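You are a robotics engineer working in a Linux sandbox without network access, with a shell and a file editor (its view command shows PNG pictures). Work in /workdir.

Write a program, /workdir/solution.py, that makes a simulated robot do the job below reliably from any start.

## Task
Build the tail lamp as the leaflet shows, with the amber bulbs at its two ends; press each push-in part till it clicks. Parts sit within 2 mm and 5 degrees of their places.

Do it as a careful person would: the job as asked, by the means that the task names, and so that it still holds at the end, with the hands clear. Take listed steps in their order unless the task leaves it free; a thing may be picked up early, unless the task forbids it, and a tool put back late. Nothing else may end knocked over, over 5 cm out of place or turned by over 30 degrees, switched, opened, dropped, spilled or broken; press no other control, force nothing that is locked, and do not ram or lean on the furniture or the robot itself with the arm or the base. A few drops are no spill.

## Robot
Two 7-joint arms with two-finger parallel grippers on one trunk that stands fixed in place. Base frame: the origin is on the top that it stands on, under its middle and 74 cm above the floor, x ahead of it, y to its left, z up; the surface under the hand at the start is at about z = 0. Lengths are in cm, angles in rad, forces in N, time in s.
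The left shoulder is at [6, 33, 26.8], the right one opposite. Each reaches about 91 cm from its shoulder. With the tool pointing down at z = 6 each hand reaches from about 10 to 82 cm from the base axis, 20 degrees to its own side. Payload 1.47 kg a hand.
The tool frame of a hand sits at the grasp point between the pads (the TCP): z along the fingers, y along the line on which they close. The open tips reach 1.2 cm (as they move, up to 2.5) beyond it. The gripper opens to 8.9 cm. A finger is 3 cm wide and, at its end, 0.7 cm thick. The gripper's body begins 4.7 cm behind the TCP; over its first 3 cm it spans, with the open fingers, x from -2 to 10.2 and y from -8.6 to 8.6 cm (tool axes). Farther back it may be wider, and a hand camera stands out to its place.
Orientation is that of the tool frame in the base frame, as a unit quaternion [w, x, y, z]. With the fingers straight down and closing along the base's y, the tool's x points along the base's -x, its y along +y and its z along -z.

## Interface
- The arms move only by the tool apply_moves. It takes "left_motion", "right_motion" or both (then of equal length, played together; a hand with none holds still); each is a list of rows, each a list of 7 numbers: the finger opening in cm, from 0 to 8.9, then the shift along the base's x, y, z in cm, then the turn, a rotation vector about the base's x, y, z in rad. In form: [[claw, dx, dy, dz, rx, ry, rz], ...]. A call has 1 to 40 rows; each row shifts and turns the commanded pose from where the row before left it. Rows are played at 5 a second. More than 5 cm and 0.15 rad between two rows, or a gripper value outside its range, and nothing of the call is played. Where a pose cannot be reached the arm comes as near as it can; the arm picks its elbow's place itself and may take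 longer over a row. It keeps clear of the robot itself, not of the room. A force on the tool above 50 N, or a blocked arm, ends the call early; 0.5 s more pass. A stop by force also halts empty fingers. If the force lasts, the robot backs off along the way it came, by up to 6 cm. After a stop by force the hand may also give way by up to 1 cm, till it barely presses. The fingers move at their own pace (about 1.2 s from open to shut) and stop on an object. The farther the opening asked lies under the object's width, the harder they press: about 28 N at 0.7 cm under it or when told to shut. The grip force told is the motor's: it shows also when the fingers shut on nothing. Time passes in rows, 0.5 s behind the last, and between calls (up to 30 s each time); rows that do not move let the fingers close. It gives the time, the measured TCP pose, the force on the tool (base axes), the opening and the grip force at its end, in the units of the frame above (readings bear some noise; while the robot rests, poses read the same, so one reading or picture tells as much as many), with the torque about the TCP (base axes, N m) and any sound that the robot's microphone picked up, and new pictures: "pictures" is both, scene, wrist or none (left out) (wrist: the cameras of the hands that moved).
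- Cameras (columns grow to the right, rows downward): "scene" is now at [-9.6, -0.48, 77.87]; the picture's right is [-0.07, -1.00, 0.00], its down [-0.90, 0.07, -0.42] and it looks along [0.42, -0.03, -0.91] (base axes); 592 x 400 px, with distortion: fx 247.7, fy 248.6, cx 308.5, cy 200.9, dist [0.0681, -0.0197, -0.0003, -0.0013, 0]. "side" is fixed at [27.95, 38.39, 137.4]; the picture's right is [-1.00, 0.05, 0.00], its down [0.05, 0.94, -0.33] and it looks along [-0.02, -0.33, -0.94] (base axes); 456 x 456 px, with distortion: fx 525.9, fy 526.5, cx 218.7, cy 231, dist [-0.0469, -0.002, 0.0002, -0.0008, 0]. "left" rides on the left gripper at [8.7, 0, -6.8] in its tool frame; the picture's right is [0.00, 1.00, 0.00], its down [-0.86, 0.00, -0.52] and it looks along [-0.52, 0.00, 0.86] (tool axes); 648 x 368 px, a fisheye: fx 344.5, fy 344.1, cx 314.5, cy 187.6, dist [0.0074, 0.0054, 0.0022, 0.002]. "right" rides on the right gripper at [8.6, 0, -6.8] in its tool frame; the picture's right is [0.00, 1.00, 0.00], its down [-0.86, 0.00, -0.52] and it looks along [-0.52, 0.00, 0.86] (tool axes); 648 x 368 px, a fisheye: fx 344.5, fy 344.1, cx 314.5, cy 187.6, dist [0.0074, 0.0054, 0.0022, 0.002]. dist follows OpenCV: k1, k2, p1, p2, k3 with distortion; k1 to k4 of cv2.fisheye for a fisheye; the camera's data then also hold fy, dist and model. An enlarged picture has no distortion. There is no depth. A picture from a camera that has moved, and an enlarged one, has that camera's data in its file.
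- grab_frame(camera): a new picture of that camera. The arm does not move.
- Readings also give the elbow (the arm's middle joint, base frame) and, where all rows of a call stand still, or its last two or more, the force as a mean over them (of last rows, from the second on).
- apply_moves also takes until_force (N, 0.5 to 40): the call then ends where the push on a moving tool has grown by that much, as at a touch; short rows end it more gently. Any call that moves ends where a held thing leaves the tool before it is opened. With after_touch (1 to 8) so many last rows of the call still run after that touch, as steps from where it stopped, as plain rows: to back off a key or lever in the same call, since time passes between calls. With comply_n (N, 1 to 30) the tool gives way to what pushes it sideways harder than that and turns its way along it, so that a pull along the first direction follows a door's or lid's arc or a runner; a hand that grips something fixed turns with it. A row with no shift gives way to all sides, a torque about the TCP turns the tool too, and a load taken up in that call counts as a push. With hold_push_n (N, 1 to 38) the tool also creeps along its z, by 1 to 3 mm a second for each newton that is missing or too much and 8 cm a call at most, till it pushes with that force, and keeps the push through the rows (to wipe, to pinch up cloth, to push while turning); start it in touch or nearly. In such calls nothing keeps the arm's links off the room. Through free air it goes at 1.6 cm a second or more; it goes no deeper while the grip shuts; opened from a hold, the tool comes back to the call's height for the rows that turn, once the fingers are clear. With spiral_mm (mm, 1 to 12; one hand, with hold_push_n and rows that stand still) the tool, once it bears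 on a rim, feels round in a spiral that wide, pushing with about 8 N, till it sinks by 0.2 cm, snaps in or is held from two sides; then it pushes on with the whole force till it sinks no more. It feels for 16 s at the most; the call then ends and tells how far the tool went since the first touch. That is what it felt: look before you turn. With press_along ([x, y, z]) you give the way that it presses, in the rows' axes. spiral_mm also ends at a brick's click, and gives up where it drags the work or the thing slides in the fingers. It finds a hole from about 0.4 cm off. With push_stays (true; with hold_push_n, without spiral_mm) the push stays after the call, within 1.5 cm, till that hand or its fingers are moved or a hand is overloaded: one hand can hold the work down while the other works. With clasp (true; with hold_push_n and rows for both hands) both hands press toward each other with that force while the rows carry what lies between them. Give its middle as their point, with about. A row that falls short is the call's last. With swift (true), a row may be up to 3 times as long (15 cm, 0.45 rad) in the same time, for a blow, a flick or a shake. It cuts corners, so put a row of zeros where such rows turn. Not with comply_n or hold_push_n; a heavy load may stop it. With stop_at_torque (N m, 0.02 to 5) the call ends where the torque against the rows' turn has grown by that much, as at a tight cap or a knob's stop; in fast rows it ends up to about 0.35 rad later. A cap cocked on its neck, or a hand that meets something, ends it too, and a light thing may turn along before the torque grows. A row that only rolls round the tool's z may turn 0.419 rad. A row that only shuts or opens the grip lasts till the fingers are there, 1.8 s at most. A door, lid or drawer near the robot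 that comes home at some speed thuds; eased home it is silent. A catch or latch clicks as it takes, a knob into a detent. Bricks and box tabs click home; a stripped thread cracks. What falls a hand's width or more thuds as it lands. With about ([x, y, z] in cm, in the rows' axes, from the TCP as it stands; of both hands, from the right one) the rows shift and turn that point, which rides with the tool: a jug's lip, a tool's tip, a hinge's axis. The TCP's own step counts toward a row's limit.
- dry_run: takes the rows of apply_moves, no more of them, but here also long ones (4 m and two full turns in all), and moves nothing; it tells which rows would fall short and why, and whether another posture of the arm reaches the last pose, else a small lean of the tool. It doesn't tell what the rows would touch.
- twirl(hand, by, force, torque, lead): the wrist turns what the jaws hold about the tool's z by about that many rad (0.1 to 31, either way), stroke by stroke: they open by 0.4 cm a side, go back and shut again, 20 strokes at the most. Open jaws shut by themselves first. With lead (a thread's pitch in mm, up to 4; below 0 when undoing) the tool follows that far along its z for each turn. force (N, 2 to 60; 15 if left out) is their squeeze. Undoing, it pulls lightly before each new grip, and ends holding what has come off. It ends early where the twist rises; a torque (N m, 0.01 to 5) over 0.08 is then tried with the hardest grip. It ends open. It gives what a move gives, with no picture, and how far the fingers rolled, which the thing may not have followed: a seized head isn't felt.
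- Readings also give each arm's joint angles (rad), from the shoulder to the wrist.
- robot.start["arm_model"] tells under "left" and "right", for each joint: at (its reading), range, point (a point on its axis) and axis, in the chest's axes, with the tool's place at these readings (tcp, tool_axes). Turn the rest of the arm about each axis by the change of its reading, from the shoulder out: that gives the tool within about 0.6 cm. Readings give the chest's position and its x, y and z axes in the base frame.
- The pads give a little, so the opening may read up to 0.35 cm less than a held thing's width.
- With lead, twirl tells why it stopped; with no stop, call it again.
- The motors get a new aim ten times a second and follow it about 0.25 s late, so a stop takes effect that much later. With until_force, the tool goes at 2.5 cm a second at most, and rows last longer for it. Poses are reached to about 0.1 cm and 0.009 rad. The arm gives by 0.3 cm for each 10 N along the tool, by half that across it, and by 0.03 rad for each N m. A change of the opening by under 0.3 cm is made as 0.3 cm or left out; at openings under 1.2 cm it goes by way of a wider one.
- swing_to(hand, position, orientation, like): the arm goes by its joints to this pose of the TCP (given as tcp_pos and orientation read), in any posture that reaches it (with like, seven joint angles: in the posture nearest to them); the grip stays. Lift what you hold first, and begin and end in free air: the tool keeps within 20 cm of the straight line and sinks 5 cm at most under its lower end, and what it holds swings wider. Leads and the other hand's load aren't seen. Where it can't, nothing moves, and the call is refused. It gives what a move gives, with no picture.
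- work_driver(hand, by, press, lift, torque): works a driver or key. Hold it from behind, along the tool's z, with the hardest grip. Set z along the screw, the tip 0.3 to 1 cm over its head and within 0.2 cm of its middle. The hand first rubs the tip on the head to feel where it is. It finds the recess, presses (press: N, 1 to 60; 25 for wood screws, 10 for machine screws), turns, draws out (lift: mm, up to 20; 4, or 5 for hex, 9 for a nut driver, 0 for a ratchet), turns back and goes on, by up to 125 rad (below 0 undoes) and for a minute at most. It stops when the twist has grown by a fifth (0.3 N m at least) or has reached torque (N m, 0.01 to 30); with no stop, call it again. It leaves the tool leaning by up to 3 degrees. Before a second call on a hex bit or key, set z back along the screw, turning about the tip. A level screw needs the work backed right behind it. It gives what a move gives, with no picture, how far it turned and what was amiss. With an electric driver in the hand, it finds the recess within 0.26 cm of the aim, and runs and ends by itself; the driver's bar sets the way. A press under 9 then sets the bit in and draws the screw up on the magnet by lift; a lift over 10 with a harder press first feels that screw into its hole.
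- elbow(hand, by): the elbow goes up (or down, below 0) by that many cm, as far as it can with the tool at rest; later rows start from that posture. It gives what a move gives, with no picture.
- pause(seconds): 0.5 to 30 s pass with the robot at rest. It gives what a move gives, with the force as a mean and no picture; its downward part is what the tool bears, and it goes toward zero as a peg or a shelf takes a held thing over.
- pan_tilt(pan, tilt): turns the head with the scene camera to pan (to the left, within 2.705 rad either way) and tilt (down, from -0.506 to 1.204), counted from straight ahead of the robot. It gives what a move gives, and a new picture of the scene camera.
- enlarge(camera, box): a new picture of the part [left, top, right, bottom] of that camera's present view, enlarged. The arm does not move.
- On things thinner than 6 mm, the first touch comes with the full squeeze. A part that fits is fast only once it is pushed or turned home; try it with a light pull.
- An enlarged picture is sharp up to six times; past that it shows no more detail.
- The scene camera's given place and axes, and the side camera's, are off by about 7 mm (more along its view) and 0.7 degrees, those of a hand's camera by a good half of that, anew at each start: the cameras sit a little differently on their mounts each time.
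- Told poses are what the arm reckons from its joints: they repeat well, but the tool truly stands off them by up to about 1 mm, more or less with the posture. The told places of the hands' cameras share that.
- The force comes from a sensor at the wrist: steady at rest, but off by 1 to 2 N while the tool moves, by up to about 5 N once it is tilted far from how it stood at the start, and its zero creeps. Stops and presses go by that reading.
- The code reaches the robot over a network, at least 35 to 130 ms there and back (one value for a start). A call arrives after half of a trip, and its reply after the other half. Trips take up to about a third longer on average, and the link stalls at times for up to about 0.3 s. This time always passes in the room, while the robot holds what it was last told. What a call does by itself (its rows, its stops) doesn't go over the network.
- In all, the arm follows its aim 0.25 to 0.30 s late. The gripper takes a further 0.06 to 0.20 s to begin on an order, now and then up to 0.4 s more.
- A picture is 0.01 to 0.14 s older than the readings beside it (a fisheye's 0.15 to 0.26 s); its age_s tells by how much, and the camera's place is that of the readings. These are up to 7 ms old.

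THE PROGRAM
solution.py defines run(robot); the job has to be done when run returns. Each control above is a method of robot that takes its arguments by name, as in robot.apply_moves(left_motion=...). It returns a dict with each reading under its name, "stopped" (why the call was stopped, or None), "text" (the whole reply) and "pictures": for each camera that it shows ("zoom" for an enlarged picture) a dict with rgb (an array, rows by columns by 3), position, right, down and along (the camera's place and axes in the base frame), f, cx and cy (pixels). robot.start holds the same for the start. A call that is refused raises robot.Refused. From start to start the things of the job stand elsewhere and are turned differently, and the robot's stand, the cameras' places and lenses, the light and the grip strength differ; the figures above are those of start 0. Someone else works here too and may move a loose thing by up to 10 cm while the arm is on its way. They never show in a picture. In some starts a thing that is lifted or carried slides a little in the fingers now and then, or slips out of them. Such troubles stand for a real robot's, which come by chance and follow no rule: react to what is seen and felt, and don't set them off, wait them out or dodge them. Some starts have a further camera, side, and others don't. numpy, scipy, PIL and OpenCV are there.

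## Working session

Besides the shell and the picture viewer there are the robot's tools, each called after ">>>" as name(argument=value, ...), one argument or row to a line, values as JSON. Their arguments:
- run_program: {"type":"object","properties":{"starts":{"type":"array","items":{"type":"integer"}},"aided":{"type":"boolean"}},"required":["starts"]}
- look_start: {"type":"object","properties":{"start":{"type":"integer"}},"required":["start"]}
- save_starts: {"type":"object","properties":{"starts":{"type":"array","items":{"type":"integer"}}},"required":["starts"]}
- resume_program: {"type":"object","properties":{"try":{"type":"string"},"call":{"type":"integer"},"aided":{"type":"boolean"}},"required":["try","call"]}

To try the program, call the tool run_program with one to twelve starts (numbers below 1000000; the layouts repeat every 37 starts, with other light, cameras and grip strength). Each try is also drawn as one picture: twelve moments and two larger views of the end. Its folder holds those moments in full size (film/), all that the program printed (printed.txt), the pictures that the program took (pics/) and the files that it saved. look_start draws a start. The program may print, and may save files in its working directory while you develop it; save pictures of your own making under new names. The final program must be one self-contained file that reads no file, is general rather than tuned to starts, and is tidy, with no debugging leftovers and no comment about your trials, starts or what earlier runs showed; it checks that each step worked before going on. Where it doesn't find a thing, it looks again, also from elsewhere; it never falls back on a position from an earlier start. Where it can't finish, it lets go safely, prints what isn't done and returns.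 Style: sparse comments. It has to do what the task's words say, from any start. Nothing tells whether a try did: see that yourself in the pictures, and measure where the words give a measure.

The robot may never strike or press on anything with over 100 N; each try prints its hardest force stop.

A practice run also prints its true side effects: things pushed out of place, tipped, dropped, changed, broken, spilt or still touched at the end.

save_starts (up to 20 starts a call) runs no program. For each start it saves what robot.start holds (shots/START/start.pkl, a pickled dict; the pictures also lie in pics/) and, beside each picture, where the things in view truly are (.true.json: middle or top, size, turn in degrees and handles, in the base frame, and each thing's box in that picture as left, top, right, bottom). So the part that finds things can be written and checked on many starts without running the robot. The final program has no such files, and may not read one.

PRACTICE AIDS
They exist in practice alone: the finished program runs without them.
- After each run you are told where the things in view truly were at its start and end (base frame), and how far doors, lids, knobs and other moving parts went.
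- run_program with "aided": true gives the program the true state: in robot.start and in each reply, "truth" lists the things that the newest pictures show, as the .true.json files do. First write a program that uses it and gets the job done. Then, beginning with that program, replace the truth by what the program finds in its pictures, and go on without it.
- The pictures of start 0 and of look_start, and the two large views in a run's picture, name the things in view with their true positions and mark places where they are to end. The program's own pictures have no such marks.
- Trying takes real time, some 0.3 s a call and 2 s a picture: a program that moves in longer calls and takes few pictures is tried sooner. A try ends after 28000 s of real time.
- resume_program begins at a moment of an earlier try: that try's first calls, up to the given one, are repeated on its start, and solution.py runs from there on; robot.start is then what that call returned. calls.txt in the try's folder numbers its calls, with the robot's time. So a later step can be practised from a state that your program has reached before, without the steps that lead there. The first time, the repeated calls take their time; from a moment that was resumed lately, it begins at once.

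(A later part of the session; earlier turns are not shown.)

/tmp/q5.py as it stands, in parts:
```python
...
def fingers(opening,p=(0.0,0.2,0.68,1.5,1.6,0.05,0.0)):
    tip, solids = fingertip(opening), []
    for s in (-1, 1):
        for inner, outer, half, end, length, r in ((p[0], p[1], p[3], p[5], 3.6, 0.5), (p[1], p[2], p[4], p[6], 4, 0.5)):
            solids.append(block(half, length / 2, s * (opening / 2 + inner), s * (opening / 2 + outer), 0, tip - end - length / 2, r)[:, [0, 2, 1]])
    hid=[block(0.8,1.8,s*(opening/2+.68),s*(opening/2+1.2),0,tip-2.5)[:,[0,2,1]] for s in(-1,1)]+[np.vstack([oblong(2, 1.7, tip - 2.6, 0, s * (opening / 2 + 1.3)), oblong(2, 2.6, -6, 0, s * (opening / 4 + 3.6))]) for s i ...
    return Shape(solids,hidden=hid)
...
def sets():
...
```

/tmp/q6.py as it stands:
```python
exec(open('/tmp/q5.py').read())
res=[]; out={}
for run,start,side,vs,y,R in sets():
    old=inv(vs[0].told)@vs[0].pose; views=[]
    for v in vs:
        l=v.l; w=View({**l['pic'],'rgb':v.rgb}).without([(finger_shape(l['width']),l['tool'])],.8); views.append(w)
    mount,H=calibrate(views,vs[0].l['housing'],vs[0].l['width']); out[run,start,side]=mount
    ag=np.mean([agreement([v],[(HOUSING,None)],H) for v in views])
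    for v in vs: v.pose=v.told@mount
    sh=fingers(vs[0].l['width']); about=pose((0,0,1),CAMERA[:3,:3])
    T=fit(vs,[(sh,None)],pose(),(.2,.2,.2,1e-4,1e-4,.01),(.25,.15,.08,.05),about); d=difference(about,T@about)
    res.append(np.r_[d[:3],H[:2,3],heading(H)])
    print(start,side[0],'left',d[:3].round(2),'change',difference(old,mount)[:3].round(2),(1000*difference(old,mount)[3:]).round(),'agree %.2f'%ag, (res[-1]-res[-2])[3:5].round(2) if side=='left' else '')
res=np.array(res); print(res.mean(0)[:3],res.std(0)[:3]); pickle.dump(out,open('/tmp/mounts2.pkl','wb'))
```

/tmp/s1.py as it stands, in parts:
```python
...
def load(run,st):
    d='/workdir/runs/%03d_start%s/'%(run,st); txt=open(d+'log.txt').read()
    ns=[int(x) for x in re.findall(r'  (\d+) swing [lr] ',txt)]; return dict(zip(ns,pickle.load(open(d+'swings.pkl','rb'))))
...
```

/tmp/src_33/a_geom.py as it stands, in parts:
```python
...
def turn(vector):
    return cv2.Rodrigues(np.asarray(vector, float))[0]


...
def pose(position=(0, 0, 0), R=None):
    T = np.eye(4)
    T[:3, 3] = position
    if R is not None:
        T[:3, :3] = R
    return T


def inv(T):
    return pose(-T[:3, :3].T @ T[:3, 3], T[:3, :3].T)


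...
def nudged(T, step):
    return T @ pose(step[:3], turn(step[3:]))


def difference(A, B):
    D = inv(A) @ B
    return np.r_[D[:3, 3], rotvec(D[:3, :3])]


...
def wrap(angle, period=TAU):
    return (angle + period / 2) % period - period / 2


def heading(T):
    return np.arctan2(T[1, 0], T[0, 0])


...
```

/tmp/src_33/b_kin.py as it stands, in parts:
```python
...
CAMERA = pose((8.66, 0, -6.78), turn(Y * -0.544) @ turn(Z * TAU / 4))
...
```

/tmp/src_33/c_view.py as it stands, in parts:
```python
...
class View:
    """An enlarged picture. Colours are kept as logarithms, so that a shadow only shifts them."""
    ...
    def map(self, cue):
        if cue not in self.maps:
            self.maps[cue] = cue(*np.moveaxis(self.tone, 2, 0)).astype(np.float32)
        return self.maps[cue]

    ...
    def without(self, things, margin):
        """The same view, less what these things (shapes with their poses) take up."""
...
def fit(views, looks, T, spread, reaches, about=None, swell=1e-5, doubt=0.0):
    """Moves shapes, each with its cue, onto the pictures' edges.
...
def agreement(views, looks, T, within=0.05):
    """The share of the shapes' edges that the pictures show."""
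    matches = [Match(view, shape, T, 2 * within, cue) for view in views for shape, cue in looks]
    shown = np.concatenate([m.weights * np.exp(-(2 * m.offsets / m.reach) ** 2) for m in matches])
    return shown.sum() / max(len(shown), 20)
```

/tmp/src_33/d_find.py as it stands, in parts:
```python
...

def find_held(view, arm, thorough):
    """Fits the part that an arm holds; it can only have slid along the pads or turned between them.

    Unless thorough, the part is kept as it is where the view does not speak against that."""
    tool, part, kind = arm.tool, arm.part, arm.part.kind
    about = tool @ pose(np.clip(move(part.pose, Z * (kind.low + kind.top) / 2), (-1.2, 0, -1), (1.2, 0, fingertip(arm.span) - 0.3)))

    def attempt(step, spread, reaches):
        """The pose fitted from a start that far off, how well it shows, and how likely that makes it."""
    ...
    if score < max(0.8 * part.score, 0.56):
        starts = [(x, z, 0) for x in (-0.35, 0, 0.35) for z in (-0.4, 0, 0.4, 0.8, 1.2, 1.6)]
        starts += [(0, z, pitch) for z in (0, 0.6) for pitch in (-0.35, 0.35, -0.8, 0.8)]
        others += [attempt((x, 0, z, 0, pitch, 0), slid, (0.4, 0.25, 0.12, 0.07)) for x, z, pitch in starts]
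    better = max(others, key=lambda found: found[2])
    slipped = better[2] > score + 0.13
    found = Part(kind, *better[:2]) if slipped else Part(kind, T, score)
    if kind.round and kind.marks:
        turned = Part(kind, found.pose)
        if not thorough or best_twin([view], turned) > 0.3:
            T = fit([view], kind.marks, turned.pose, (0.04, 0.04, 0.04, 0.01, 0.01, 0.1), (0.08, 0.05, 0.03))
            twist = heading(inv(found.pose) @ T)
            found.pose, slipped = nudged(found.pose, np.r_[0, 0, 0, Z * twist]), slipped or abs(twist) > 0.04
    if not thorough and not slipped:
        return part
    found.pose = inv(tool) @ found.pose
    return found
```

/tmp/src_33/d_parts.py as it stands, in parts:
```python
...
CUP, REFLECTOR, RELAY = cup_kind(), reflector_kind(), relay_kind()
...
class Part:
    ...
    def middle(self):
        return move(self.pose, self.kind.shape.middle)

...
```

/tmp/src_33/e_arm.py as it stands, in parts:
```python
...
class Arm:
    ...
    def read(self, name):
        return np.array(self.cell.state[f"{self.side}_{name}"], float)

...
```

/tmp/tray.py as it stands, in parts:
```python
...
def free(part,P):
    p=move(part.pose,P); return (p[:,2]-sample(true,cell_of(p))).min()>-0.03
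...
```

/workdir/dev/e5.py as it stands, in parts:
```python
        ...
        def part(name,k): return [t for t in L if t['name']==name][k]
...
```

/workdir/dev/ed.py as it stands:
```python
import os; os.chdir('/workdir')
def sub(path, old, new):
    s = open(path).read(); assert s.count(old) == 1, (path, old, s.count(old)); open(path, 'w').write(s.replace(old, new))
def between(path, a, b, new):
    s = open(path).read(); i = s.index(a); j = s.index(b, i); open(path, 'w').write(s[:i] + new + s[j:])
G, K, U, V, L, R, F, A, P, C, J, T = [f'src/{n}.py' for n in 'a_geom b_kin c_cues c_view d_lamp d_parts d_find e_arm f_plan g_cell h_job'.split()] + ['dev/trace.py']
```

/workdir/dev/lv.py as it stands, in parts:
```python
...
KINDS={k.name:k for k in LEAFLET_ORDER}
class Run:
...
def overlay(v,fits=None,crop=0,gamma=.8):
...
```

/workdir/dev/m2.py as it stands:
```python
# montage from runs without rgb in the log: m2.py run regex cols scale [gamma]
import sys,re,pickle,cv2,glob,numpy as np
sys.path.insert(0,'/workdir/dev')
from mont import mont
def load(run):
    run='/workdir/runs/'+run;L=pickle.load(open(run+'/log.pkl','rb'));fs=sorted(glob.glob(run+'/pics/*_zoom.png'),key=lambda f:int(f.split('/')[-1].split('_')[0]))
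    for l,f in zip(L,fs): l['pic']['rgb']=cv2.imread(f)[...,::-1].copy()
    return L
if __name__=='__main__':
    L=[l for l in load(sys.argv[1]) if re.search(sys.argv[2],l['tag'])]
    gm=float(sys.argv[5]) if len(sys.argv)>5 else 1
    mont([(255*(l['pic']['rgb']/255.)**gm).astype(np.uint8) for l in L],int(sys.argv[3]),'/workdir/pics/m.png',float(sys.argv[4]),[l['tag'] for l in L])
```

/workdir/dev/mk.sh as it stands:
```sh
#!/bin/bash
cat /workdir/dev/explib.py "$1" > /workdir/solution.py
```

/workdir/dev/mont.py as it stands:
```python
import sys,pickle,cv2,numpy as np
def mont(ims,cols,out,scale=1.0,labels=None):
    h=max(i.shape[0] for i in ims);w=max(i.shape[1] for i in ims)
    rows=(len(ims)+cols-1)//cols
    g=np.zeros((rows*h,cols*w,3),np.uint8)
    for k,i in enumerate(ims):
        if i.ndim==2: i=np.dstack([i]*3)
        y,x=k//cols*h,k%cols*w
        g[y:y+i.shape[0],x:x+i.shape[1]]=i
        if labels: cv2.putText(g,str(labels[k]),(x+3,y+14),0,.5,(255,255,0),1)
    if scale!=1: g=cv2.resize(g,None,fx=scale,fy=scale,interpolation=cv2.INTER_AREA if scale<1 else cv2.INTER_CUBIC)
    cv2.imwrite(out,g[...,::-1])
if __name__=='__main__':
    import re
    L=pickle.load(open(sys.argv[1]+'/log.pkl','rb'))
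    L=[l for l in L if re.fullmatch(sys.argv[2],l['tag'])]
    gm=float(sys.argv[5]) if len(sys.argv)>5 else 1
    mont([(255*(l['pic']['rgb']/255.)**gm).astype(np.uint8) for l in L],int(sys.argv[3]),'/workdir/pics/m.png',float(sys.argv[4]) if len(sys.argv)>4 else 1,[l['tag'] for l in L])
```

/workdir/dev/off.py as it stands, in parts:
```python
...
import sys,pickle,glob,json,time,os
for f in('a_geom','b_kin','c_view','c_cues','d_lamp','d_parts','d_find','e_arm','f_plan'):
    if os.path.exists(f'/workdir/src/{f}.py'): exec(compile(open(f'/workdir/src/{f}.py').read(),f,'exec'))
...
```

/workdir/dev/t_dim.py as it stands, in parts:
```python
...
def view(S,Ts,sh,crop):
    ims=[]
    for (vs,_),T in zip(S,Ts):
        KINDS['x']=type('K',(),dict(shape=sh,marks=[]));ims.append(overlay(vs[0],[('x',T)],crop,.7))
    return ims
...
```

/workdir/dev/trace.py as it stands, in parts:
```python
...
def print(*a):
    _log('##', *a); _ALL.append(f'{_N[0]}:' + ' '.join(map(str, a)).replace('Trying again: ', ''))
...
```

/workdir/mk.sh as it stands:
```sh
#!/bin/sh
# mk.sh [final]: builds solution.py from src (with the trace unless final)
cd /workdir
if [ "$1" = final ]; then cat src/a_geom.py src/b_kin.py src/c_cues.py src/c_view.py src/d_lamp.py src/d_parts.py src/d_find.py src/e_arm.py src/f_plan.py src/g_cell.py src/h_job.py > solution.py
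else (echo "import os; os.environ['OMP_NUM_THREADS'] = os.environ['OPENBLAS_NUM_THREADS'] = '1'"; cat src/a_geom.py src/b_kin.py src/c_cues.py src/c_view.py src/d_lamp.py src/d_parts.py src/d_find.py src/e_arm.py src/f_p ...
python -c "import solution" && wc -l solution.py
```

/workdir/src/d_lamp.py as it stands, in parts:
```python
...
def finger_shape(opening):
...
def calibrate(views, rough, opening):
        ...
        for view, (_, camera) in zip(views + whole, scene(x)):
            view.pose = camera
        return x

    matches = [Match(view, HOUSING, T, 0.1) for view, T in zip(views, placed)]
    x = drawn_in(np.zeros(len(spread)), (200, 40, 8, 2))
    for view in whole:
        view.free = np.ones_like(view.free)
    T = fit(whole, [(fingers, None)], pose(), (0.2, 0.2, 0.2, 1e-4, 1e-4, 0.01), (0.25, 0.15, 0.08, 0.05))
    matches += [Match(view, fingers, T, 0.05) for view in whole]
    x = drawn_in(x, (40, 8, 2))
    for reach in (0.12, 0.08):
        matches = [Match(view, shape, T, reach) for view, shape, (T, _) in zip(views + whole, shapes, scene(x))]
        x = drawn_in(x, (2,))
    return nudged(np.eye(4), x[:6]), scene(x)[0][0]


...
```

```bash
cd /workdir && cat > /tmp/q7.py <<'EOF'
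exec(open('/tmp/q5.py').read())
about=pose((0,0,1.5),CAMERA[:3,:3]); res={}
def ffit(vs,w):
    sh=fingers(w)
    Ts=[fit(vs,[(sh,None)],pose(CAMERA[:3,:3]@(a,b,-.15)),(.2,.2,.2,1e-4,1e-4,.01),(.12,.08,.05),about) for a in(-.1,0,.1) for b in(-.1,0,.1)]
    sc=[agreement(vs,[(sh,None)],T,.035) for T in Ts]; T=Ts[np.argmax(sc)]
    return np.r_[difference(about,T@about)[:3],max(sc)]
for k,(run,start,side,vs,y,R) in enumerate(sets()):
    if k<20: continue
    d0=ffit(vs[:2],vs[0].l['width']); line=f'{start}{side[0]} {d0.round(2)}'
    seen=set()
    for n,l in enumerate(R.L):
        if l['cam']==side and l['tag'].startswith('study_hold') and l['held'][0] in('amber bulb','relay','round reflector','steel collar','small lens') and l['held'][0] not in seen:
            seen.add(l['held'][0]); v=R.view(n); v.free[:]=1; v=v.without([(KINDS[l['fits'][0][0]].shape,l['fits'][0][1])],0.05); v.pose=inv(l['tool'])@v.pose
            d=ffit([v],l['width']); line+=f' | w{l["width"]:.1f} {(d-np.r_[d0[:3],0]).round(2)}'
    print(line)
EOF
python /tmp/q7.py
```

```text
160r [-0.02 -0.01 -0.09  0.77] | w4.2 [ 0.01 -0.02  0.31  0.92] | w3.2 [0.01 0.03 0.46 0.88] | w2.8 [0.02 0.02 0.4  0.89]
160l [ 0.03  0.03 -0.21  0.78] | w1.9 [-0.02  0.02  0.44  0.86] | w3.2 [0.01 0.03 0.42 0.92] | w1.6 [-0.02  0.07  0.58  0.79]
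161r [ 0.   -0.06 -0.07  0.75] | w4.2 [0.01 0.03 0.27 0.94] | w3.2 [-0.    0.05  0.38  0.92] | w2.8 [0.   0.02 0.33 0.91]
161l [-0.01  0.02 -0.19  0.78] | w1.9 [-0.01  0.01  0.37  0.88] | w4.2 [-0.01  0.    0.33  0.88] | w1.6 [ 0.08 -0.04 -0.26  0.79]
162r [ 0.02  0.   -0.12  0.8 ] | w4.2 [0.01 0.01 0.36 0.93] | w3.2 [0.02 0.02 0.42 0.88] | w1.6 [0.   0.04 0.55 0.82] | w2.8 [0.   0.03 0.38 0.92]
162l [ 0.01  0.06 -0.24  0.81] | w2.0 [0.01 0.06 0.56 0.86]
163r [-0.01 -0.02 -0.08  0.76] | w4.2 [-0.02 -0.02  0.31  0.93] | w3.1 [ 0.01 -0.01  0.33  0.92] | w1.6 [0.   0.02 0.52 0.8 ] | w2.8 [-0.    0.    0.35  0.9 ]
163l [ 0.14  0.06 -0.21  0.73] | w2.0 [-0.08 -0.05 -0.16  0.7 ] | w1.6 [0.   0.04 0.49 0.88]
164r [ 0.06 -0.01 -0.08  0.74] | w4.2 [0.01 0.04 0.32 0.91] | w3.2 [0.02 0.04 0.34 0.91] | w2.8 [0.03 0.06 0.42 0.9 ]
164l [ 0.01  0.06 -0.22  0.74] | w1.9 [0.01 0.05 0.39 0.84] | w1.6 [0.01 0.02 0.29 0.9 ]
166r [ 0.02  0.   -0.33  0.8 ] | w4.2 [0.03 0.   0.32 0.92] | w3.2 [0.02 0.01 0.43 0.89] | w2.8 [ 0.01 -0.01  0.45  0.88]
166l [ 0.    0.04 -0.21  0.79] | w2.0 [-0.01  0.06  0.64  0.8 ] | w1.6 [-0.01  0.04  0.5   0.82]
```

```bash
cd /workdir && cat > /tmp/e3.py <<'EOF'
exec(open('/workdir/dev/ed.py').read())
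sub(L, """    T = fit(whole, [(fingers, None)], pose(), (0.2, 0.2, 0.2, 1e-4, 1e-4, 0.01), (0.25, 0.15, 0.08, 0.05))
""", """    starts = [pose(CAMERA[:3, :3] @ (right, down, -0.15)) for right, down in product((-0.2, -0.07, 0.07, 0.2), (-0.1, 0, 0.1))]
    fits = [fit(whole, [(fingers, None)], T, (0.2, 0.2, 0.2, 1e-4, 1e-4, 1e-4), (0.12, 0.08, 0.05)) for T in starts]
    T = max(fits, key=lambda T: agreement(whole, [(fingers, None)], T, 0.035))
""")
EOF
python /tmp/e3.py; ./mk.sh; time python /tmp/q6.py | cut -c1-120
```

```text
2190 solution.py
148 r left [ 0.    0.   -0.19] change [-0.05  0.04 -0.  ] [ 1.  1. -2.] agree 0.77 
148 l left [-0.01 -0.   -0.21] change [ 0.01 -0.03  0.  ] [-1. -0. -1.] agree 0.81 [0.09 0.03]
150 r left [ 0.   -0.02 -0.14] change [-0.12  0.01 -0.01] [ 0.  4. -6.] agree 0.60 
150 l left [ 0.01 -0.01 -0.24] change [-0.   -0.06  0.  ] [-2. -0.  1.] agree 0.70 [-0.05 -0.01]
153 r left [-0.01  0.   -0.14] change [-0.03 -0.04  0.01] [-1.  1. -3.] agree 0.75 
153 l left [-0.01  0.   -0.16] change [ 0.03  0.01 -0.  ] [ 0. -1.  3.] agree 0.75 [0.08 0.09]
155 r left [-0.   -0.   -0.11] change [ 0.    0.06 -0.01] [ 2. -0. -1.] agree 0.69 
155 l left [ 0.   -0.01 -0.21] change [-0.02 -0.06  0.01] [-2.  1.  1.] agree 0.63 [ 0.02 -0.07]
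114 r left [-0.   -0.01 -0.02] change [-0.09  0.05 -0.02] [ 1.  3. -3.] agree 0.60 
114 l left [-0.01  0.   -0.19] change [-0.03 -0.01  0.  ] [-0.  1. -3.] agree 0.73 [-0.17 -0.06]
130 r left [-0.   -0.02 -0.17] change [0.14 0.01 0.01] [ 0. -5.  4.] agree 0.66 
130 l left [-0.01  0.   -0.21] change [ 0.04 -0.04  0.01] [-1. -1. -2.] agree 0.69 [ 0.1  -0.08]
156 r left [ 0.    0.01 -0.1 ] change [ 0.02  0.05 -0.01] [ 1. -1.  3.] agree 0.78 
156 l left [-0.   -0.   -0.18] change [-0.07 -0.03  0.  ] [-1.  2. -2.] agree 0.73 [-0.02 -0.01]
157 r left [-0.01 -0.01 -0.16] change [ 0.05  0.12 -0.01] [ 4. -2.  2.] agree 0.62 
157 l left [-0.01 -0.   -0.28] change [-0.02 -0.1   0.  ] [-3.  1. -4.] agree 0.66 [0.08 0.03]
158 r left [ 0.01 -0.01 -0.08] change [-0.05  0.05 -0.  ] [ 1.  2. -3.] agree 0.64 
158 l left [ 0.  -0.  -0.2] change [-0.02 -0.02  0.  ] [-0.  1. -2.] agree 0.84 [-0.1  -0.12]
159 r left [ 0.01 -0.01 -0.14] change [ 0.06  0.03 -0.  ] [ 1. -2.  4.] agree 0.64 
159 l left [ 0.01 -0.   -0.22] change [-0.04 -0.05  0.  ] [-1.  1. -3.] agree 0.74 [-0.02 -0.08]
160 r left [-0.01  0.01 -0.09] change [ 0.01  0.05 -0.  ] [ 1. -0.  1.] agree 0.84 
160 l left [ 0.    0.   -0.21] change [-0.05 -0.06  0.  ] [-1.  2. -2.] agree 0.78 [-0.03 -0.03]
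161 r left [-0.01 -0.01 -0.09] change [-0.05  0.08 -0.01] [ 3.  2. -4.] agree 0.80 
161 l left [ 0.    0.   -0.19] change [ 0.07 -0.    0.  ] [-0. -2.  5.] agree 0.80 [-0.03 -0.03]
162 r left [-0.02 -0.   -0.12] change [-0.08 -0.01 -0.01] [-0.  2. -1.] agree 0.68 
162 l left [-0.02 -0.   -0.27] change [-0.07 -0.09 -0.01] [-3.  2.  3.] agree 0.72 [ 0.11 -0.11]
163 r left [ 0.01 -0.   -0.1 ] change [ 0.01  0.08 -0.  ] [ 3. -0. -1.] agree 0.75 
163 l left [ 0.01 -0.01 -0.2 ] change [-0.23 -0.1   0.03] [-3.  8. -3.] agree 0.64 [-0.05 -0.04]
164 r left [ 0.03 -0.02 -0.12] change [-0.06 -0.02  0.  ] [-0.  2.  1.] agree 0.76 
164 l left [-0.    0.   -0.26] change [ 0.   -0.09  0.  ] [-3. -0. -1.] agree 0.70 [-0.06  0.12]
166 r left [ 0.03  0.   -0.34] change [0.02 0.01 0.  ] [ 0. -1.  1.] agree 0.77 
166 l left [ 0.02 -0.   -0.22] change [ 0.04 -0.06  0.  ] [-2. -1.  0.] agree 0.73 [-0.    0.08]
[ 0.    -0.003 -0.174] [0.012 0.007 0.067]
real	0m57.607s
user	1m1.646s
sys	0m0.210s
```

```bash
cd /workdir && sed -i "s/for f in('a_geom','b_kin','c_view','c_cues'/for f in('a_geom','b_kin','c_cues','c_view'/" dev/off.py; cat > /tmp/q8.py <<'EOF'
exec(open('/workdir/dev/lv.py').read())
from types import SimpleNamespace as NS
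M=pickle.load(open('/tmp/mounts2.pkl','rb'))
def heldviews(names=('amber bulb','clear bulb','small bulb')):
  for run,start in sorted({k[:2] for k in M}):
    R=Run(run,start)
    for n,l in enumerate(R.L):
        if l['tag'].startswith('study_hold') and l['held'] and l['held'][0] in names and (run,start,l['cam']) in M:
            def mk(new,n=n,l=l):
                rgb=cv2.imread(R.fs[n])[...,::-1].copy()
                v=View({**l['pic'],'rgb':rgb},M[run,start,l['cam']] if new else l['mount'],l['white']).without([(finger_shape(l['width']),l['tool'])],.1); v.rgb=rgb; v.l=l
                return v,NS(tool=l['tool'],part=Part(KINDS[l['held'][0]],l['held'][1].copy(),l['held'][2]),span=l['width'])
            yield start,n,l,mk
if 'q8' in sys.argv[0]:
  last=None
  for start,n,l,mk in heldviews():
    if start!=last: print(f'\n{start}',end=' '); last=start
    o=[]
    for new in (0,1):
        v,arm=mk(new); p=find_held(v,arm,True); o.append(np.degrees(wrap(heading(inv(arm.part.pose)@p.pose),np.pi)))
    sc=[agreement([v],[m],l['tool']@p.pose,.03) for m in p.kind.marks]
    print(f'{l["held"][0][0]}{n}:{o[0]:.0f}/{o[1]:.0f} y{p.middle[1]:.2f}({sc[0]:.1f},{sc[1]:.1f})',end='  ')
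EOF
python /tmp/q8.py; echo; tail -n +10 /tmp/t17.out
```

```text
148 c23:-3/-3 y0.01(0.7,0.9)  
150 c23:-1/-1 y0.00(0.7,0.8)  s53:2/2 y0.00(0.6,0.8)  
153 c23:3/3 y-0.00(0.7,0.7)  s37:-1/-1 y-0.00(0.8,0.9)  
155 c30:-1/-1 y0.01(0.6,0.8)  s41:0/0 y-0.00(0.7,0.8)  
114 a53:4/4 y-0.02(0.4,0.7)  a61:-1/-1 y0.01(0.4,0.7)  c66:-4/-3 y-0.01(0.6,0.9)  c71:-0/-0 y0.02(0.6,0.9)  s76:-24/-24 y-0.02(0.7,0.8)  
130 a53:1/-0 y-0.00(0.5,0.7)  a58:0/0 y-0.00(0.4,0.6)  c63:-1/-0 y-0.00(0.4,0.8)  c68:-1/-1 y0.00(0.6,0.9)  c70:-12/-12 y-0.02(0.5,0.9)  s75:1/2 y0.01(0.8,0.9)  
156 a53:0/0 y-0.01(0.8,0.8)  a58:-1/-1 y0.00(0.7,0.8)  c63:0/0 y-0.00(0.8,0.9)  c68:-0/0 y0.01(0.5,0.9)  s73:0/0 y-0.01(0.7,0.8)  
157 a53:-1/-0 y-0.00(0.7,0.7)  a58:2/4 y-0.00(0.6,0.6)  c63:3/3 y-0.00(0.6,0.9)  c68:-1/-1 y0.02(0.7,0.9)  s73:-1/-1 y0.01(0.7,0.8)  
158 a53:-0/-0 y0.00(0.6,0.8)  a68:1/1 y0.02(0.5,0.6)  c73:0/0 y-0.01(0.6,0.9)  c78:0/0 y0.03(0.5,0.9)  s89:2/2 y0.01(0.6,0.8)  
159 a53:-0/-0 y0.02(0.4,0.7)  a58:3/3 y-0.00(0.5,0.5)  c66:0/0 y0.01(0.7,0.9)  c74:1/1 y0.00(0.6,0.9)  s79:-1/-0 y0.03(0.8,0.5)  
160 a53:-8/-8 y-0.01(0.6,0.7)  a58:-4/-3 y0.02(0.7,0.6)  c63:-1/-1 y0.01(0.6,0.9)  c68:2/2 y-0.01(0.7,0.9)  s73:-0/-0 y-0.00(0.8,0.5)  
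161 a53:0/-0 y0.00(0.7,0.6)  a58:3/3 y-0.01(0.6,0.7)  c63:-0/-1 y-0.01(0.6,0.9)  c68:0/-0 y0.00(0.7,0.9)  s73:0/0 y0.01(0.7,0.7)  
162 a53:-5/-5 y-0.01(0.4,0.5)  a55:-3/-5 y-0.01(0.6,0.8)  a63:-4/-4 y-0.01(0.5,0.7)  c68:-1/-1 y-0.01(0.6,0.8)  c70:2/2 y0.01(0.5,0.8)  c75:2/2 y0.00(0.4,0.9)  s80:9/9 y-0.01(0.4,0.7)  
163 a53:-20/-20 y0.01(0.6,0.7)  a58:-21/14 y0.01(0.5,0.3)  a60:13/19 y0.01(0.4,0.5)  c65:13/-1 y0.00(0.5,0.8)  c70:-2/-2 y0.01(0.7,0.9)  s75:22/1 y0.00(0.3,0.5)  
164 a63:-0/-0 y0.02(0.4,0.6)  a65:8/8 y0.02(0.7,0.7)  a73:-1/-1 y-0.00(0.5,0.7)  c78:-1/-1 y-0.01(0.7,0.9)  c83:0/0 y0.02(0.5,0.8)  s88:2/2 y-0.00(0.7,0.7)  
166 a53:2/1 y0.02(0.5,0.6)  a58:-1/-1 y0.01(0.6,0.5)  c63:-1/-1 y0.02(0.8,0.7)  c68:-1/-1 y0.01(0.6,0.8)  s73:-1/-1 y0.01(0.8,0.8)  
r13.8 indicator lens [ 15.2 -43.2   2.2] t0 y0: side shove[-0.5 -1.9] side shove[-0.9 -0.2] side shove[-0.9  0. ] side shove[-0.8 -0.5] top shove[1.4 0. ] side shove[-0.9 -0.2] side shove[-0.9  0. ] gap 9.0 309s
r11.1 round reflector [ 13.1 -24.5   1. ] t37 y135: r45 DIRECT gap 0.2 1s
r11.4 reflector cup [16.1 27.8  0.9] t0 y0: l30 DIRECT gap 1.5 1s
r10.8 round reflector [ 14.  -40.3   1. ] t37 y123: r40/33>[ 36. -15.]t37 r17 DIRECT gap 0.6 10s
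r13.1 indicator lens [ 14.6 -23.1   2.2] t0 y0: r30 DIRECT gap 1.7 0s
r11.0 amber bulb [17. 32.  1.] t90 y-58: l60/30>[30. 14.]t0 l0 DIRECT gap 0.2 1s
```

```bash
cd /workdir && cat > /tmp/q9.py <<'EOF'
exec(open('/tmp/q8.py').read())
want=[tuple(map(int,a.split(':'))) for a in sys.argv[1:]]; ims=[]; tags=[]
for start,n,l,mk in heldviews():
    if (start,n) in want:
        v,arm=mk(1); p=find_held(v,arm,True); ims.append(overlay(v,[(p.kind.name,l['tool']@p.pose)],p.kind.shape.radius*.95)); tags.append(f'{start}:{n}')
mont(ims,3,'/workdir/pics/m.png',.75,tags)
EOF
python /tmp/q9.py 163:75 163:58 163:60 159:79 162:80 114:53
```

```text
(no output)
```

View /workdir/pics/m.png

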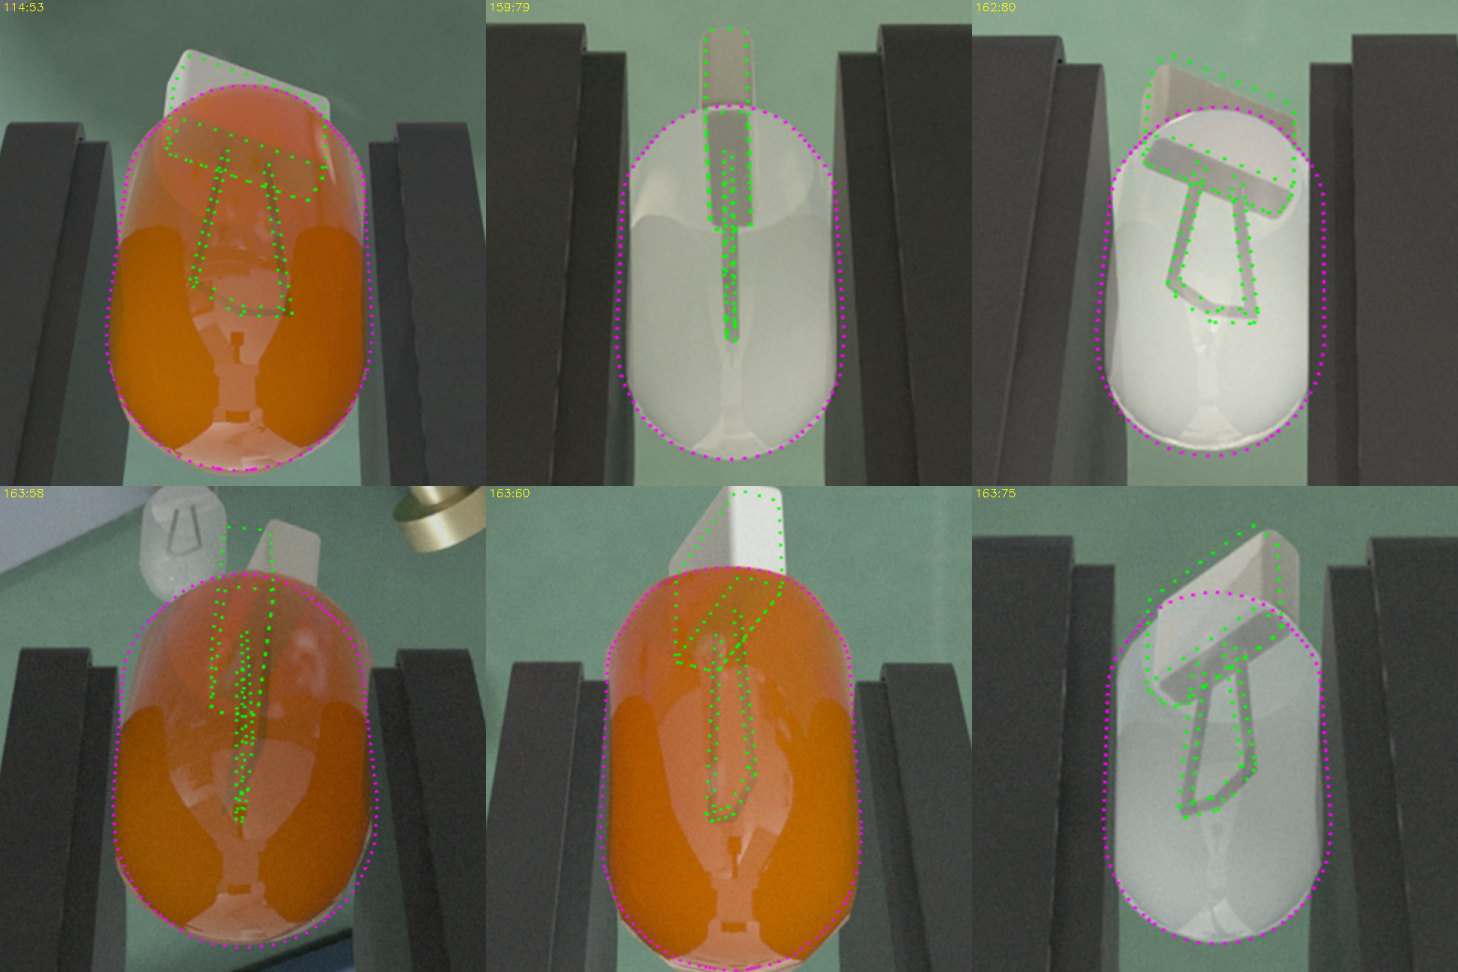

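```bash
cd /workdir && cat > /tmp/q10.py <<'EOF'
exec(open('/tmp/q8.py').read())
def wedge(view,tool,found,thorough=True):
    kind=found.kind; level=Part(kind,inv(tool)@found.pose)
    about=found.pose@pose(Z*(kind.low+kind.top)/2,turn(Z*level.yaw))
    looks=kind.looks+kind.marks
    starts=[nudged(about,np.r_[0,0,0,roll,0,0])@inv(about)@found.pose@twin for twin in kind.twins[::3] for roll in (-.06,0,.06)]
    starts.sort(key=lambda T:-agreement([view],kind.marks,T,.07))
    fits=[fit([view],looks,T,(.04,.03,.04,.05,.02,.15),(.12,.08,.05,.03),about,0.01,0.01) for T in [found.pose]+starts[:8]]
    sc=[sum(agreement([view],[m],T,.03) for m in kind.marks) for T in fits]
    return fits[np.argmax(sc)],about,np.argmax(sc)
want=[tuple(map(int,a.split(':'))) for a in sys.argv[1:]]; ims=[]; tags=[]; last=None; S=[]
for start,n,l,mk in heldviews():
    if want and (start,n) not in want: continue
    if start!=last: print(f'\n{start}',end=' '); last=start
    v,arm=mk(1); p=find_held(v,arm,True); p.pose=l['tool']@p.pose; t=time.time()
    T,about,k=wedge(v,l['tool'],p); d=difference(about,T@inv(p.pose)@about)
    s0,s1=[[agreement([v],[m],X_,.03) for m in p.kind.marks] for X_ in (p.pose,T)]; S.append(s0+s1)
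    foot=(inv(l['tool'])@T)[:3,3]-(inv(l['tool'])@p.pose)[:3,3]
    print(f'{l["held"][0][0]}{n}: r{np.degrees(d[3]):.0f} t{np.degrees(wrap(heading(inv(p.pose)@T),np.pi)):.0f} {foot[0]:.2f},{foot[1]:.2f}({s1[0]:.1f},{s1[1]:.1f})'.replace('0.','.'),end='  ')
    if want: ims.append(overlay(v,[(p.kind.name,T)],p.kind.shape.radius*.95)); tags.append(f'{start}:{n}')
print('\n',np.mean(S,0),np.min(S,0),time.time()-t)
if want: mont(ims,3,'/workdir/pics/m.png',.75,tags)
EOF
python /tmp/q10.py
```

```text
148 c23: r0 t0 .01,-.00(.7,.9)  
150 c23: r0 t-1 .02,-.00(.8,.8)  s53: r-0 t0 -.00,.01(.6,.8)  
153 c23: r0 t-0 .02,-.00(.7,.7)  s37: r-1 t-0 .01,-.00(.8,.9)  
155 c30: r-0 t0 .01,.01(.8,.9)  s41: r0 t-1 .02,-.00(.8,.8)  
114 a53: r2 t-1 .06,-.02(.7,.7)  a61: r-2 t-0 .07,.02(.7,.7)  c66: r-0 t-0 .02,.00(.8,.9)  c71: r1 t0 .03,.01(.7,.9)  s76: r1 t-0 .03,-.01(.8,.9)  
130 a53: r2 t1 .07,-.01(.8,.7)  a58: r2 t0 .07,-.01(.7,.6)  c63: r-0 t0 .01,.01(.5,.9)  c68: r-1 t-0 .03,-.01(.6,.9)  c70: r-1 t0 .05,-.01(.7,.9)  s75: r-1 t1 -.00,.02(.8,.9)  
156 a53: r1 t-0 .02,-.02(.8,.8)  a58: r1 t0 .03,-.01(.8,.8)  c63: r-0 t0 -.01,.00(.8,.9)  c68: r-0 t-0 .02,.01(.6,.9)  s73: r-0 t-0 .01,-.00(.8,.8)  
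157 a53: r-0 t-0 .02,.00(.7,.7)  a58: r0 t0 -.00,-.02(.7,.6)  c63: r1 t-0 .01,-.02(.7,.9)  c68: r0 t-0 -.01,.02(.7,.9)  s73: r-1 t1 .00,.03(.8,.8)  
158 a53: r-2 t1 .06,.01(.7,.8)  a68: r-2 t-0 .04,-.04(.6,.6)  c73: r-1 t0 .04,-.01(.7,.8)  c78: r-1 t-0 .03,.02(.5,.9)  s89: r-2 t-0 .03,-.01(.7,.8)  
159 a53: r-1 t1 .05,.02(.7,.8)  a58: r-2 t1 .06,.02(.7,.5)  c66: r-1 t0 -.00,.02(.8,.9)  c74: r1 t-0 .03,-.01(.7,.9)  s79: r-1 t0 .00,-.01(.8,.4)  
160 a53: r1 t0 .02,.01(.6,.7)  a58: r-1 t0 .02,.00(.7,.6)  c63: r0 t-0 .01,.00(.7,1.0)  c68: r1 t0 .02,.01(.8,.9)  s73: r-2 t0 -.00,-.04(.9,.4)  
161 a53: r0 t-0 .02,-.01(.8,.6)  a58: r-1 t1 .03,.01(.7,.6)  c63: r-0 t0 .02,.00(.8,.9)  c68: r-0 t0 -.01,.00(.8,.9)  s73: r-0 t0 .01,.02(.9,.7)  
162 a53: r-2 t-1 .07,.02(.7,.5)  a55: r-2 t-0 .06,.02(.7,.8)  a63: r-1 t-0 .04,-.01(.7,.7)  c68: r1 t0 -.00,.02(.6,.9)  c70: r0 t-0 -.00,-.01(.5,.8)  c75: r0 t-1 .03,.01(.7,.9)  s80: r-2 t2 -.07,.00(.7,.8)  
163 a53: r1 t0 .06,-.00(.7,.8)  a58: r1 t-16 .01,.22(.6,.7)  a60: r-4 t0 .10,-.07(.6,.5)  c65: r-2 t-0 .03,-.04(.7,.9)  c70: r1 t-0 -.01,.01(.7,.9)  s75: r2 t-2 -.05,.05(.8,.8)  
164 a63: r-0 t-0 .03,.01(.7,.7)  a65: r-1 t0 .03,.02(.7,.7)  a73: r-1 t-0 .03,-.02(.6,.7)  c78: r-0 t-1 .01,-.01(.7,.9)  c83: r-0 t0 .01,.02(.6,.9)  s88: r1 t-2 .02,-.00(.7,.6)  
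166 a53: r-1 t-0 .05,.02(.7,.6)  a58: r0 t0 .01,-.01(.7,.5)  c63: r-1 t0 .01,-.01(.8,.7)  c68: r0 t-0 .01,.00(.7,.9)  s73: r-1 t0 .02,.01(.8,.8)  
 [0.595 0.751 0.712 0.78 ] [0.278 0.335 0.492 0.442] 0.5754916667938232
```

```bash
cd /workdir && cp src/d_find.py /tmp/d_find_old.py && cat > /tmp/e4.py <<'EOF'
exec(open('/workdir/dev/ed.py').read())
sub(F, '''def find_held(view, arm, thorough):''', '''def fit_marks(view, tool, part, thorough):
    """Fits a held round part together with its wedge or blades, which show how it is turned and whether it leans."""
    kind, starts = part.kind, []
    about = part.pose @ pose(Z * (kind.low + kind.top) / 2, turn(Z * Part(kind, inv(tool) @ part.pose).yaw))
    if thorough:
        leans = [about @ pose(R=turn(X * lean)) @ inv(about) @ part.pose for lean in (-0.06, 0, 0.06)]
        starts = sorted((T @ twin for T in leans for twin in kind.twins[::2]), key=lambda T: -agreement([view], kind.marks, T, 0.07))
    spread, reaches = (0.04, 0.03, 0.04, 0.05, 0.02, 0.15), (0.12, 0.08, 0.05, 0.03)
    fits = [fit([view], kind.looks + kind.marks, T, spread, reaches, about, 0.01, 0.01) for T in [part.pose] + starts[:8]]
    scores = [sum(agreement([view], [mark], T, 0.03) for mark in kind.marks) for T in fits]
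    return fits[np.argmax(scores)] if max(scores) > 0.3 else part.pose


def find_held(view, arm, thorough):''')
between(F, "        turned = Part(kind, found.pose)\n", "    if not thorough and not slipped:", '''        T = fit_marks(view, tool, found, thorough)
        found.pose, slipped = T, slipped or abs(heading(inv(found.pose) @ T)) > 0.04
''')
EOF
python /tmp/e4.py; ./mk.sh; cat > /tmp/q11.py <<'EOF'
exec(open('/tmp/q8.py').read())
new_find=find_held; exec(open('/tmp/d_find_old.py').read()); old_find=find_held
want=[tuple(map(int,a.split(':'))) for a in sys.argv[1:]]; ims=[]; tags=[]; S=[]
for start,n,l,mk in heldviews(('relay','amber bulb','clear bulb','small bulb')):
    if want and (start,n) not in want: continue
    v,arm=mk(1); p,q=old_find(v,arm,True),new_find(v,arm,True)
    s0,s1=[sum(agreement([v],[m],l['tool']@x.pose,.03) for m in p.kind.marks) for x in (p,q)]
    foot=q.pose[:3,3]-p.pose[:3,3]; tw=np.degrees(wrap(heading(inv(p.pose)@q.pose),np.pi))
    if p.kind is RELAY or abs(tw)>2 or s1<s0-.05: print(start,f'{l["held"][0][0]}{n}: t{tw:.0f} prior {np.degrees(wrap(heading(inv(arm.part.pose)@q.pose),np.pi)):.0f} {foot.round(2)} {s0:.2f}->{s1:.2f}')
    if want: ims.append(overlay(v,[(p.kind.name,l['tool']@q.pose)],p.kind.shape.radius*1.1)); tags.append(f'{start}:{n}')
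if want: mont(ims,3,'/workdir/pics/m.png',.75,tags)
EOF
python /tmp/q11.py
```

```text
2200 solution.py
114 r148: t-1 prior 0 [-0. -0.  0.] 0.88->0.87
130 r141: t0 prior -1 [-0.    0.01 -0.  ] 0.86->0.95
156 r128: t0 prior 0 [0. 0. 0.] 0.19->0.19
157 r135: t1 prior -2 [-0.01 -0.01  0.  ] 0.85->0.91
158 r188: t0 prior -0 [ 0.02  0.02 -0.02] 0.76->0.93
158 r192: t-2 prior -0 [-0.   -0.01  0.  ] 0.90->0.83
159 r140: t0 prior 1 [-0.    0.01 -0.  ] 0.83->0.89
160 r131: t1 prior -0 [ 0.    0.02 -0.01] 0.76->0.89
161 r145: t0 prior -2 [ 0.    0.01 -0.  ] 0.93->0.91
162 r158: t-2 prior 0 [ 0. -0. -0.] 0.95->0.88
163 a58: t-16 prior -1 [-0.04  0.2   0.01] 0.83->1.25
163 r159: t-0 prior -1 [-0.    0.01 -0.  ] 0.88->0.94
164 r200: t1 prior 0 [-0.01 -0.01  0.  ] 0.81->0.79
166 r148: t-0 prior -1 [-0. -0. -0.] 0.95->0.94
```

```bash
cd /workdir && ls runs/032_start163 runs/032_start163/film | head -40; tail -n +16 /tmp/t17.out; grep -n "missed" -B14 runs/032_start157/log.txt | cut -c1-190 | tail -18
```

```text
runs/032_start163:
calls.txt
film
film.png
log.pkl
log.txt
pics
printed.txt
solution.py
swings.pkl

runs/032_start163/film:
00_0s.png
01_68s.png
02_119s.png
03_190s.png
04_269s.png
05_429s.png
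06_601s.png
07_870s.png
08_1023s.png
09_1259s.png
10_1474s.png
11_1754s.png
r11.2 reflector cup [15.3 26.7  0.9] t0 y0: l30 DIRECT gap 1.6 1s
r10.4 steel collar [15.  38.1  0.6] t76 y-30: l56 DIRECT gap 0.1 0s
r11.5 reflector cup [14.5 25.3  0.9] t0 y0: l30 DIRECT gap 0.9 1s
r13.8 indicator lens [ 18.7 -27.5   2.2] t0 y0: r30 DIRECT gap 1.7 0s
r14.0 indicator lens [ 19.6 -30.    2.2] t0 y0: r30 DIRECT gap 2.1 0s
r12.3 small lens [ 16.1 -26.1   1.6] t0 y0: r30 DIRECT gap 1.6 0s
r10.9 reflector cup [16.9 33.1  0.9] t0 y0: l30 DIRECT gap 1.1 0s
r11.5 small lens [ 12.5 -23.6   1.6] t0 y0: r30 DIRECT gap 1.3 1s
r10.1 steel collar [15.7 35.6  0.6] t76 y-86: top shove[0.7 1.2] top shove[ 1.4 -0.4] side shove[ 1.8 -1.8] l28/24>[45. -1.]t76 l26/50>[49. 14.]t0 l0 DIRECT gap 0.7 32s
r10.3 small bulb [14.7 27.6  0.6] t90 y140: r30/30>[ 34. -22.]t90 r60/30>[ 39. -17.]t0 r0 DIRECT gap 0.5 14s
r11.8 reflector cup [16.8 28.1  0.9] t0 y0: l30 DIRECT gap 1.4 1s
r9.7 small bulb [15.4 35.1  0.6] t90 y67: top shove[1. 1.] l40/40>[26.  7.]t90 l60/30>[26.  7.]t0 l0 DIRECT gap 0.4 18s
r9.8 grommet [15.8 33.2  0.9] t180 y-102: r20/60>[ 33. -18.]t100 l10/23>[34. 13.]t67 l17/50>[27. 14.]t0 l0 DIRECT gap 0.4 11s
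r10.2 steel collar [16.2 33.8  0.6] t76 y-15: l46 DIRECT gap 0.6 0s
r12.9 indicator lens [ 13.5 -22.4   2.2] t0 y0: r40 DIRECT gap 0.8 1s
696-  562 apply l [0. 0. 0.]  -> [ 34.57 -10.34  11.43] t1 F[-0.4  0.  -0.4] w8.84 g0   
697-  563 swing l   -> [33.66 29.72 12.66] t0 F[-0.1 -0.1 -0.4] w8.84 g0   
698-  566 swing l   -> [35.34 32.53 12.71] t0 F[-0.5 -0.1 -0.4] w8.84 g0   
699-  569 swing l   -> [32.13 32.52 12.69] t0 F[-0.4  0.  -0.2] w8.84 g0   
700-< find [V115 V116 V117] steel collar = [<steel collar [33.76 31.58  2.04] t0 y0 s0.70>] 0.66/0.87 0.2s
701-< inspect  = [left [V115 V116 V117]] <steel collar [33.76 31.58  2.04] t0 y0 s0.63> 0.5s
702-> standing_out <steel collar [33.76 31.58  2.04] t0 y0 s0.63> {[-14.3   0.    1.6] t0 y0} [V115 V116 V117]
703-< direct <steel collar [33.76 31.58  2.04] t0 y0 s0.63> {[34.26 18.44  1.6 ] t0 y-89} = [3.72 {[0.01 0.42 4.36] t170 y89} 1.60 {[34.26 18.44  2.02] t0 y2}] pitch 10 tip [-0.   -0.01  1.8
704-> pick left <steel collar [33.76 31.58  2.04] t0 y0 s0.63> {[0.01 0.42 4.36] t170 y89} 1.60
705-  572 apply l [0. 0. 0.]  -> [32.13 32.53 12.67] t0 F[-0.5  0.  -0.2] w2.24 g0   
706-  573 swing l   -> [33.78 32.05 11.47] t10 F[-0.7  0.5 -0.6] w2.24 g0   
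707-  574 apply l [ 0.01 -0.   -6.12] until_force=3.5 -> [33.73 32.01  5.29] t10 F[-1.   0.4 -0.5] w2.24 g0   
708-  575 apply l [0. 0. 0.]  -> [33.78 32.04  5.39] t10 F[-0.3  1.1  1.8] w0.77 g0   
709-  576 apply l [0. 0. 0.]  -> [33.68 32.05  5.29] t10 F[-0.6  0.5 -0.7] w2.24 g0   
710:## Trying again: the fingers missed the steel collar.
```

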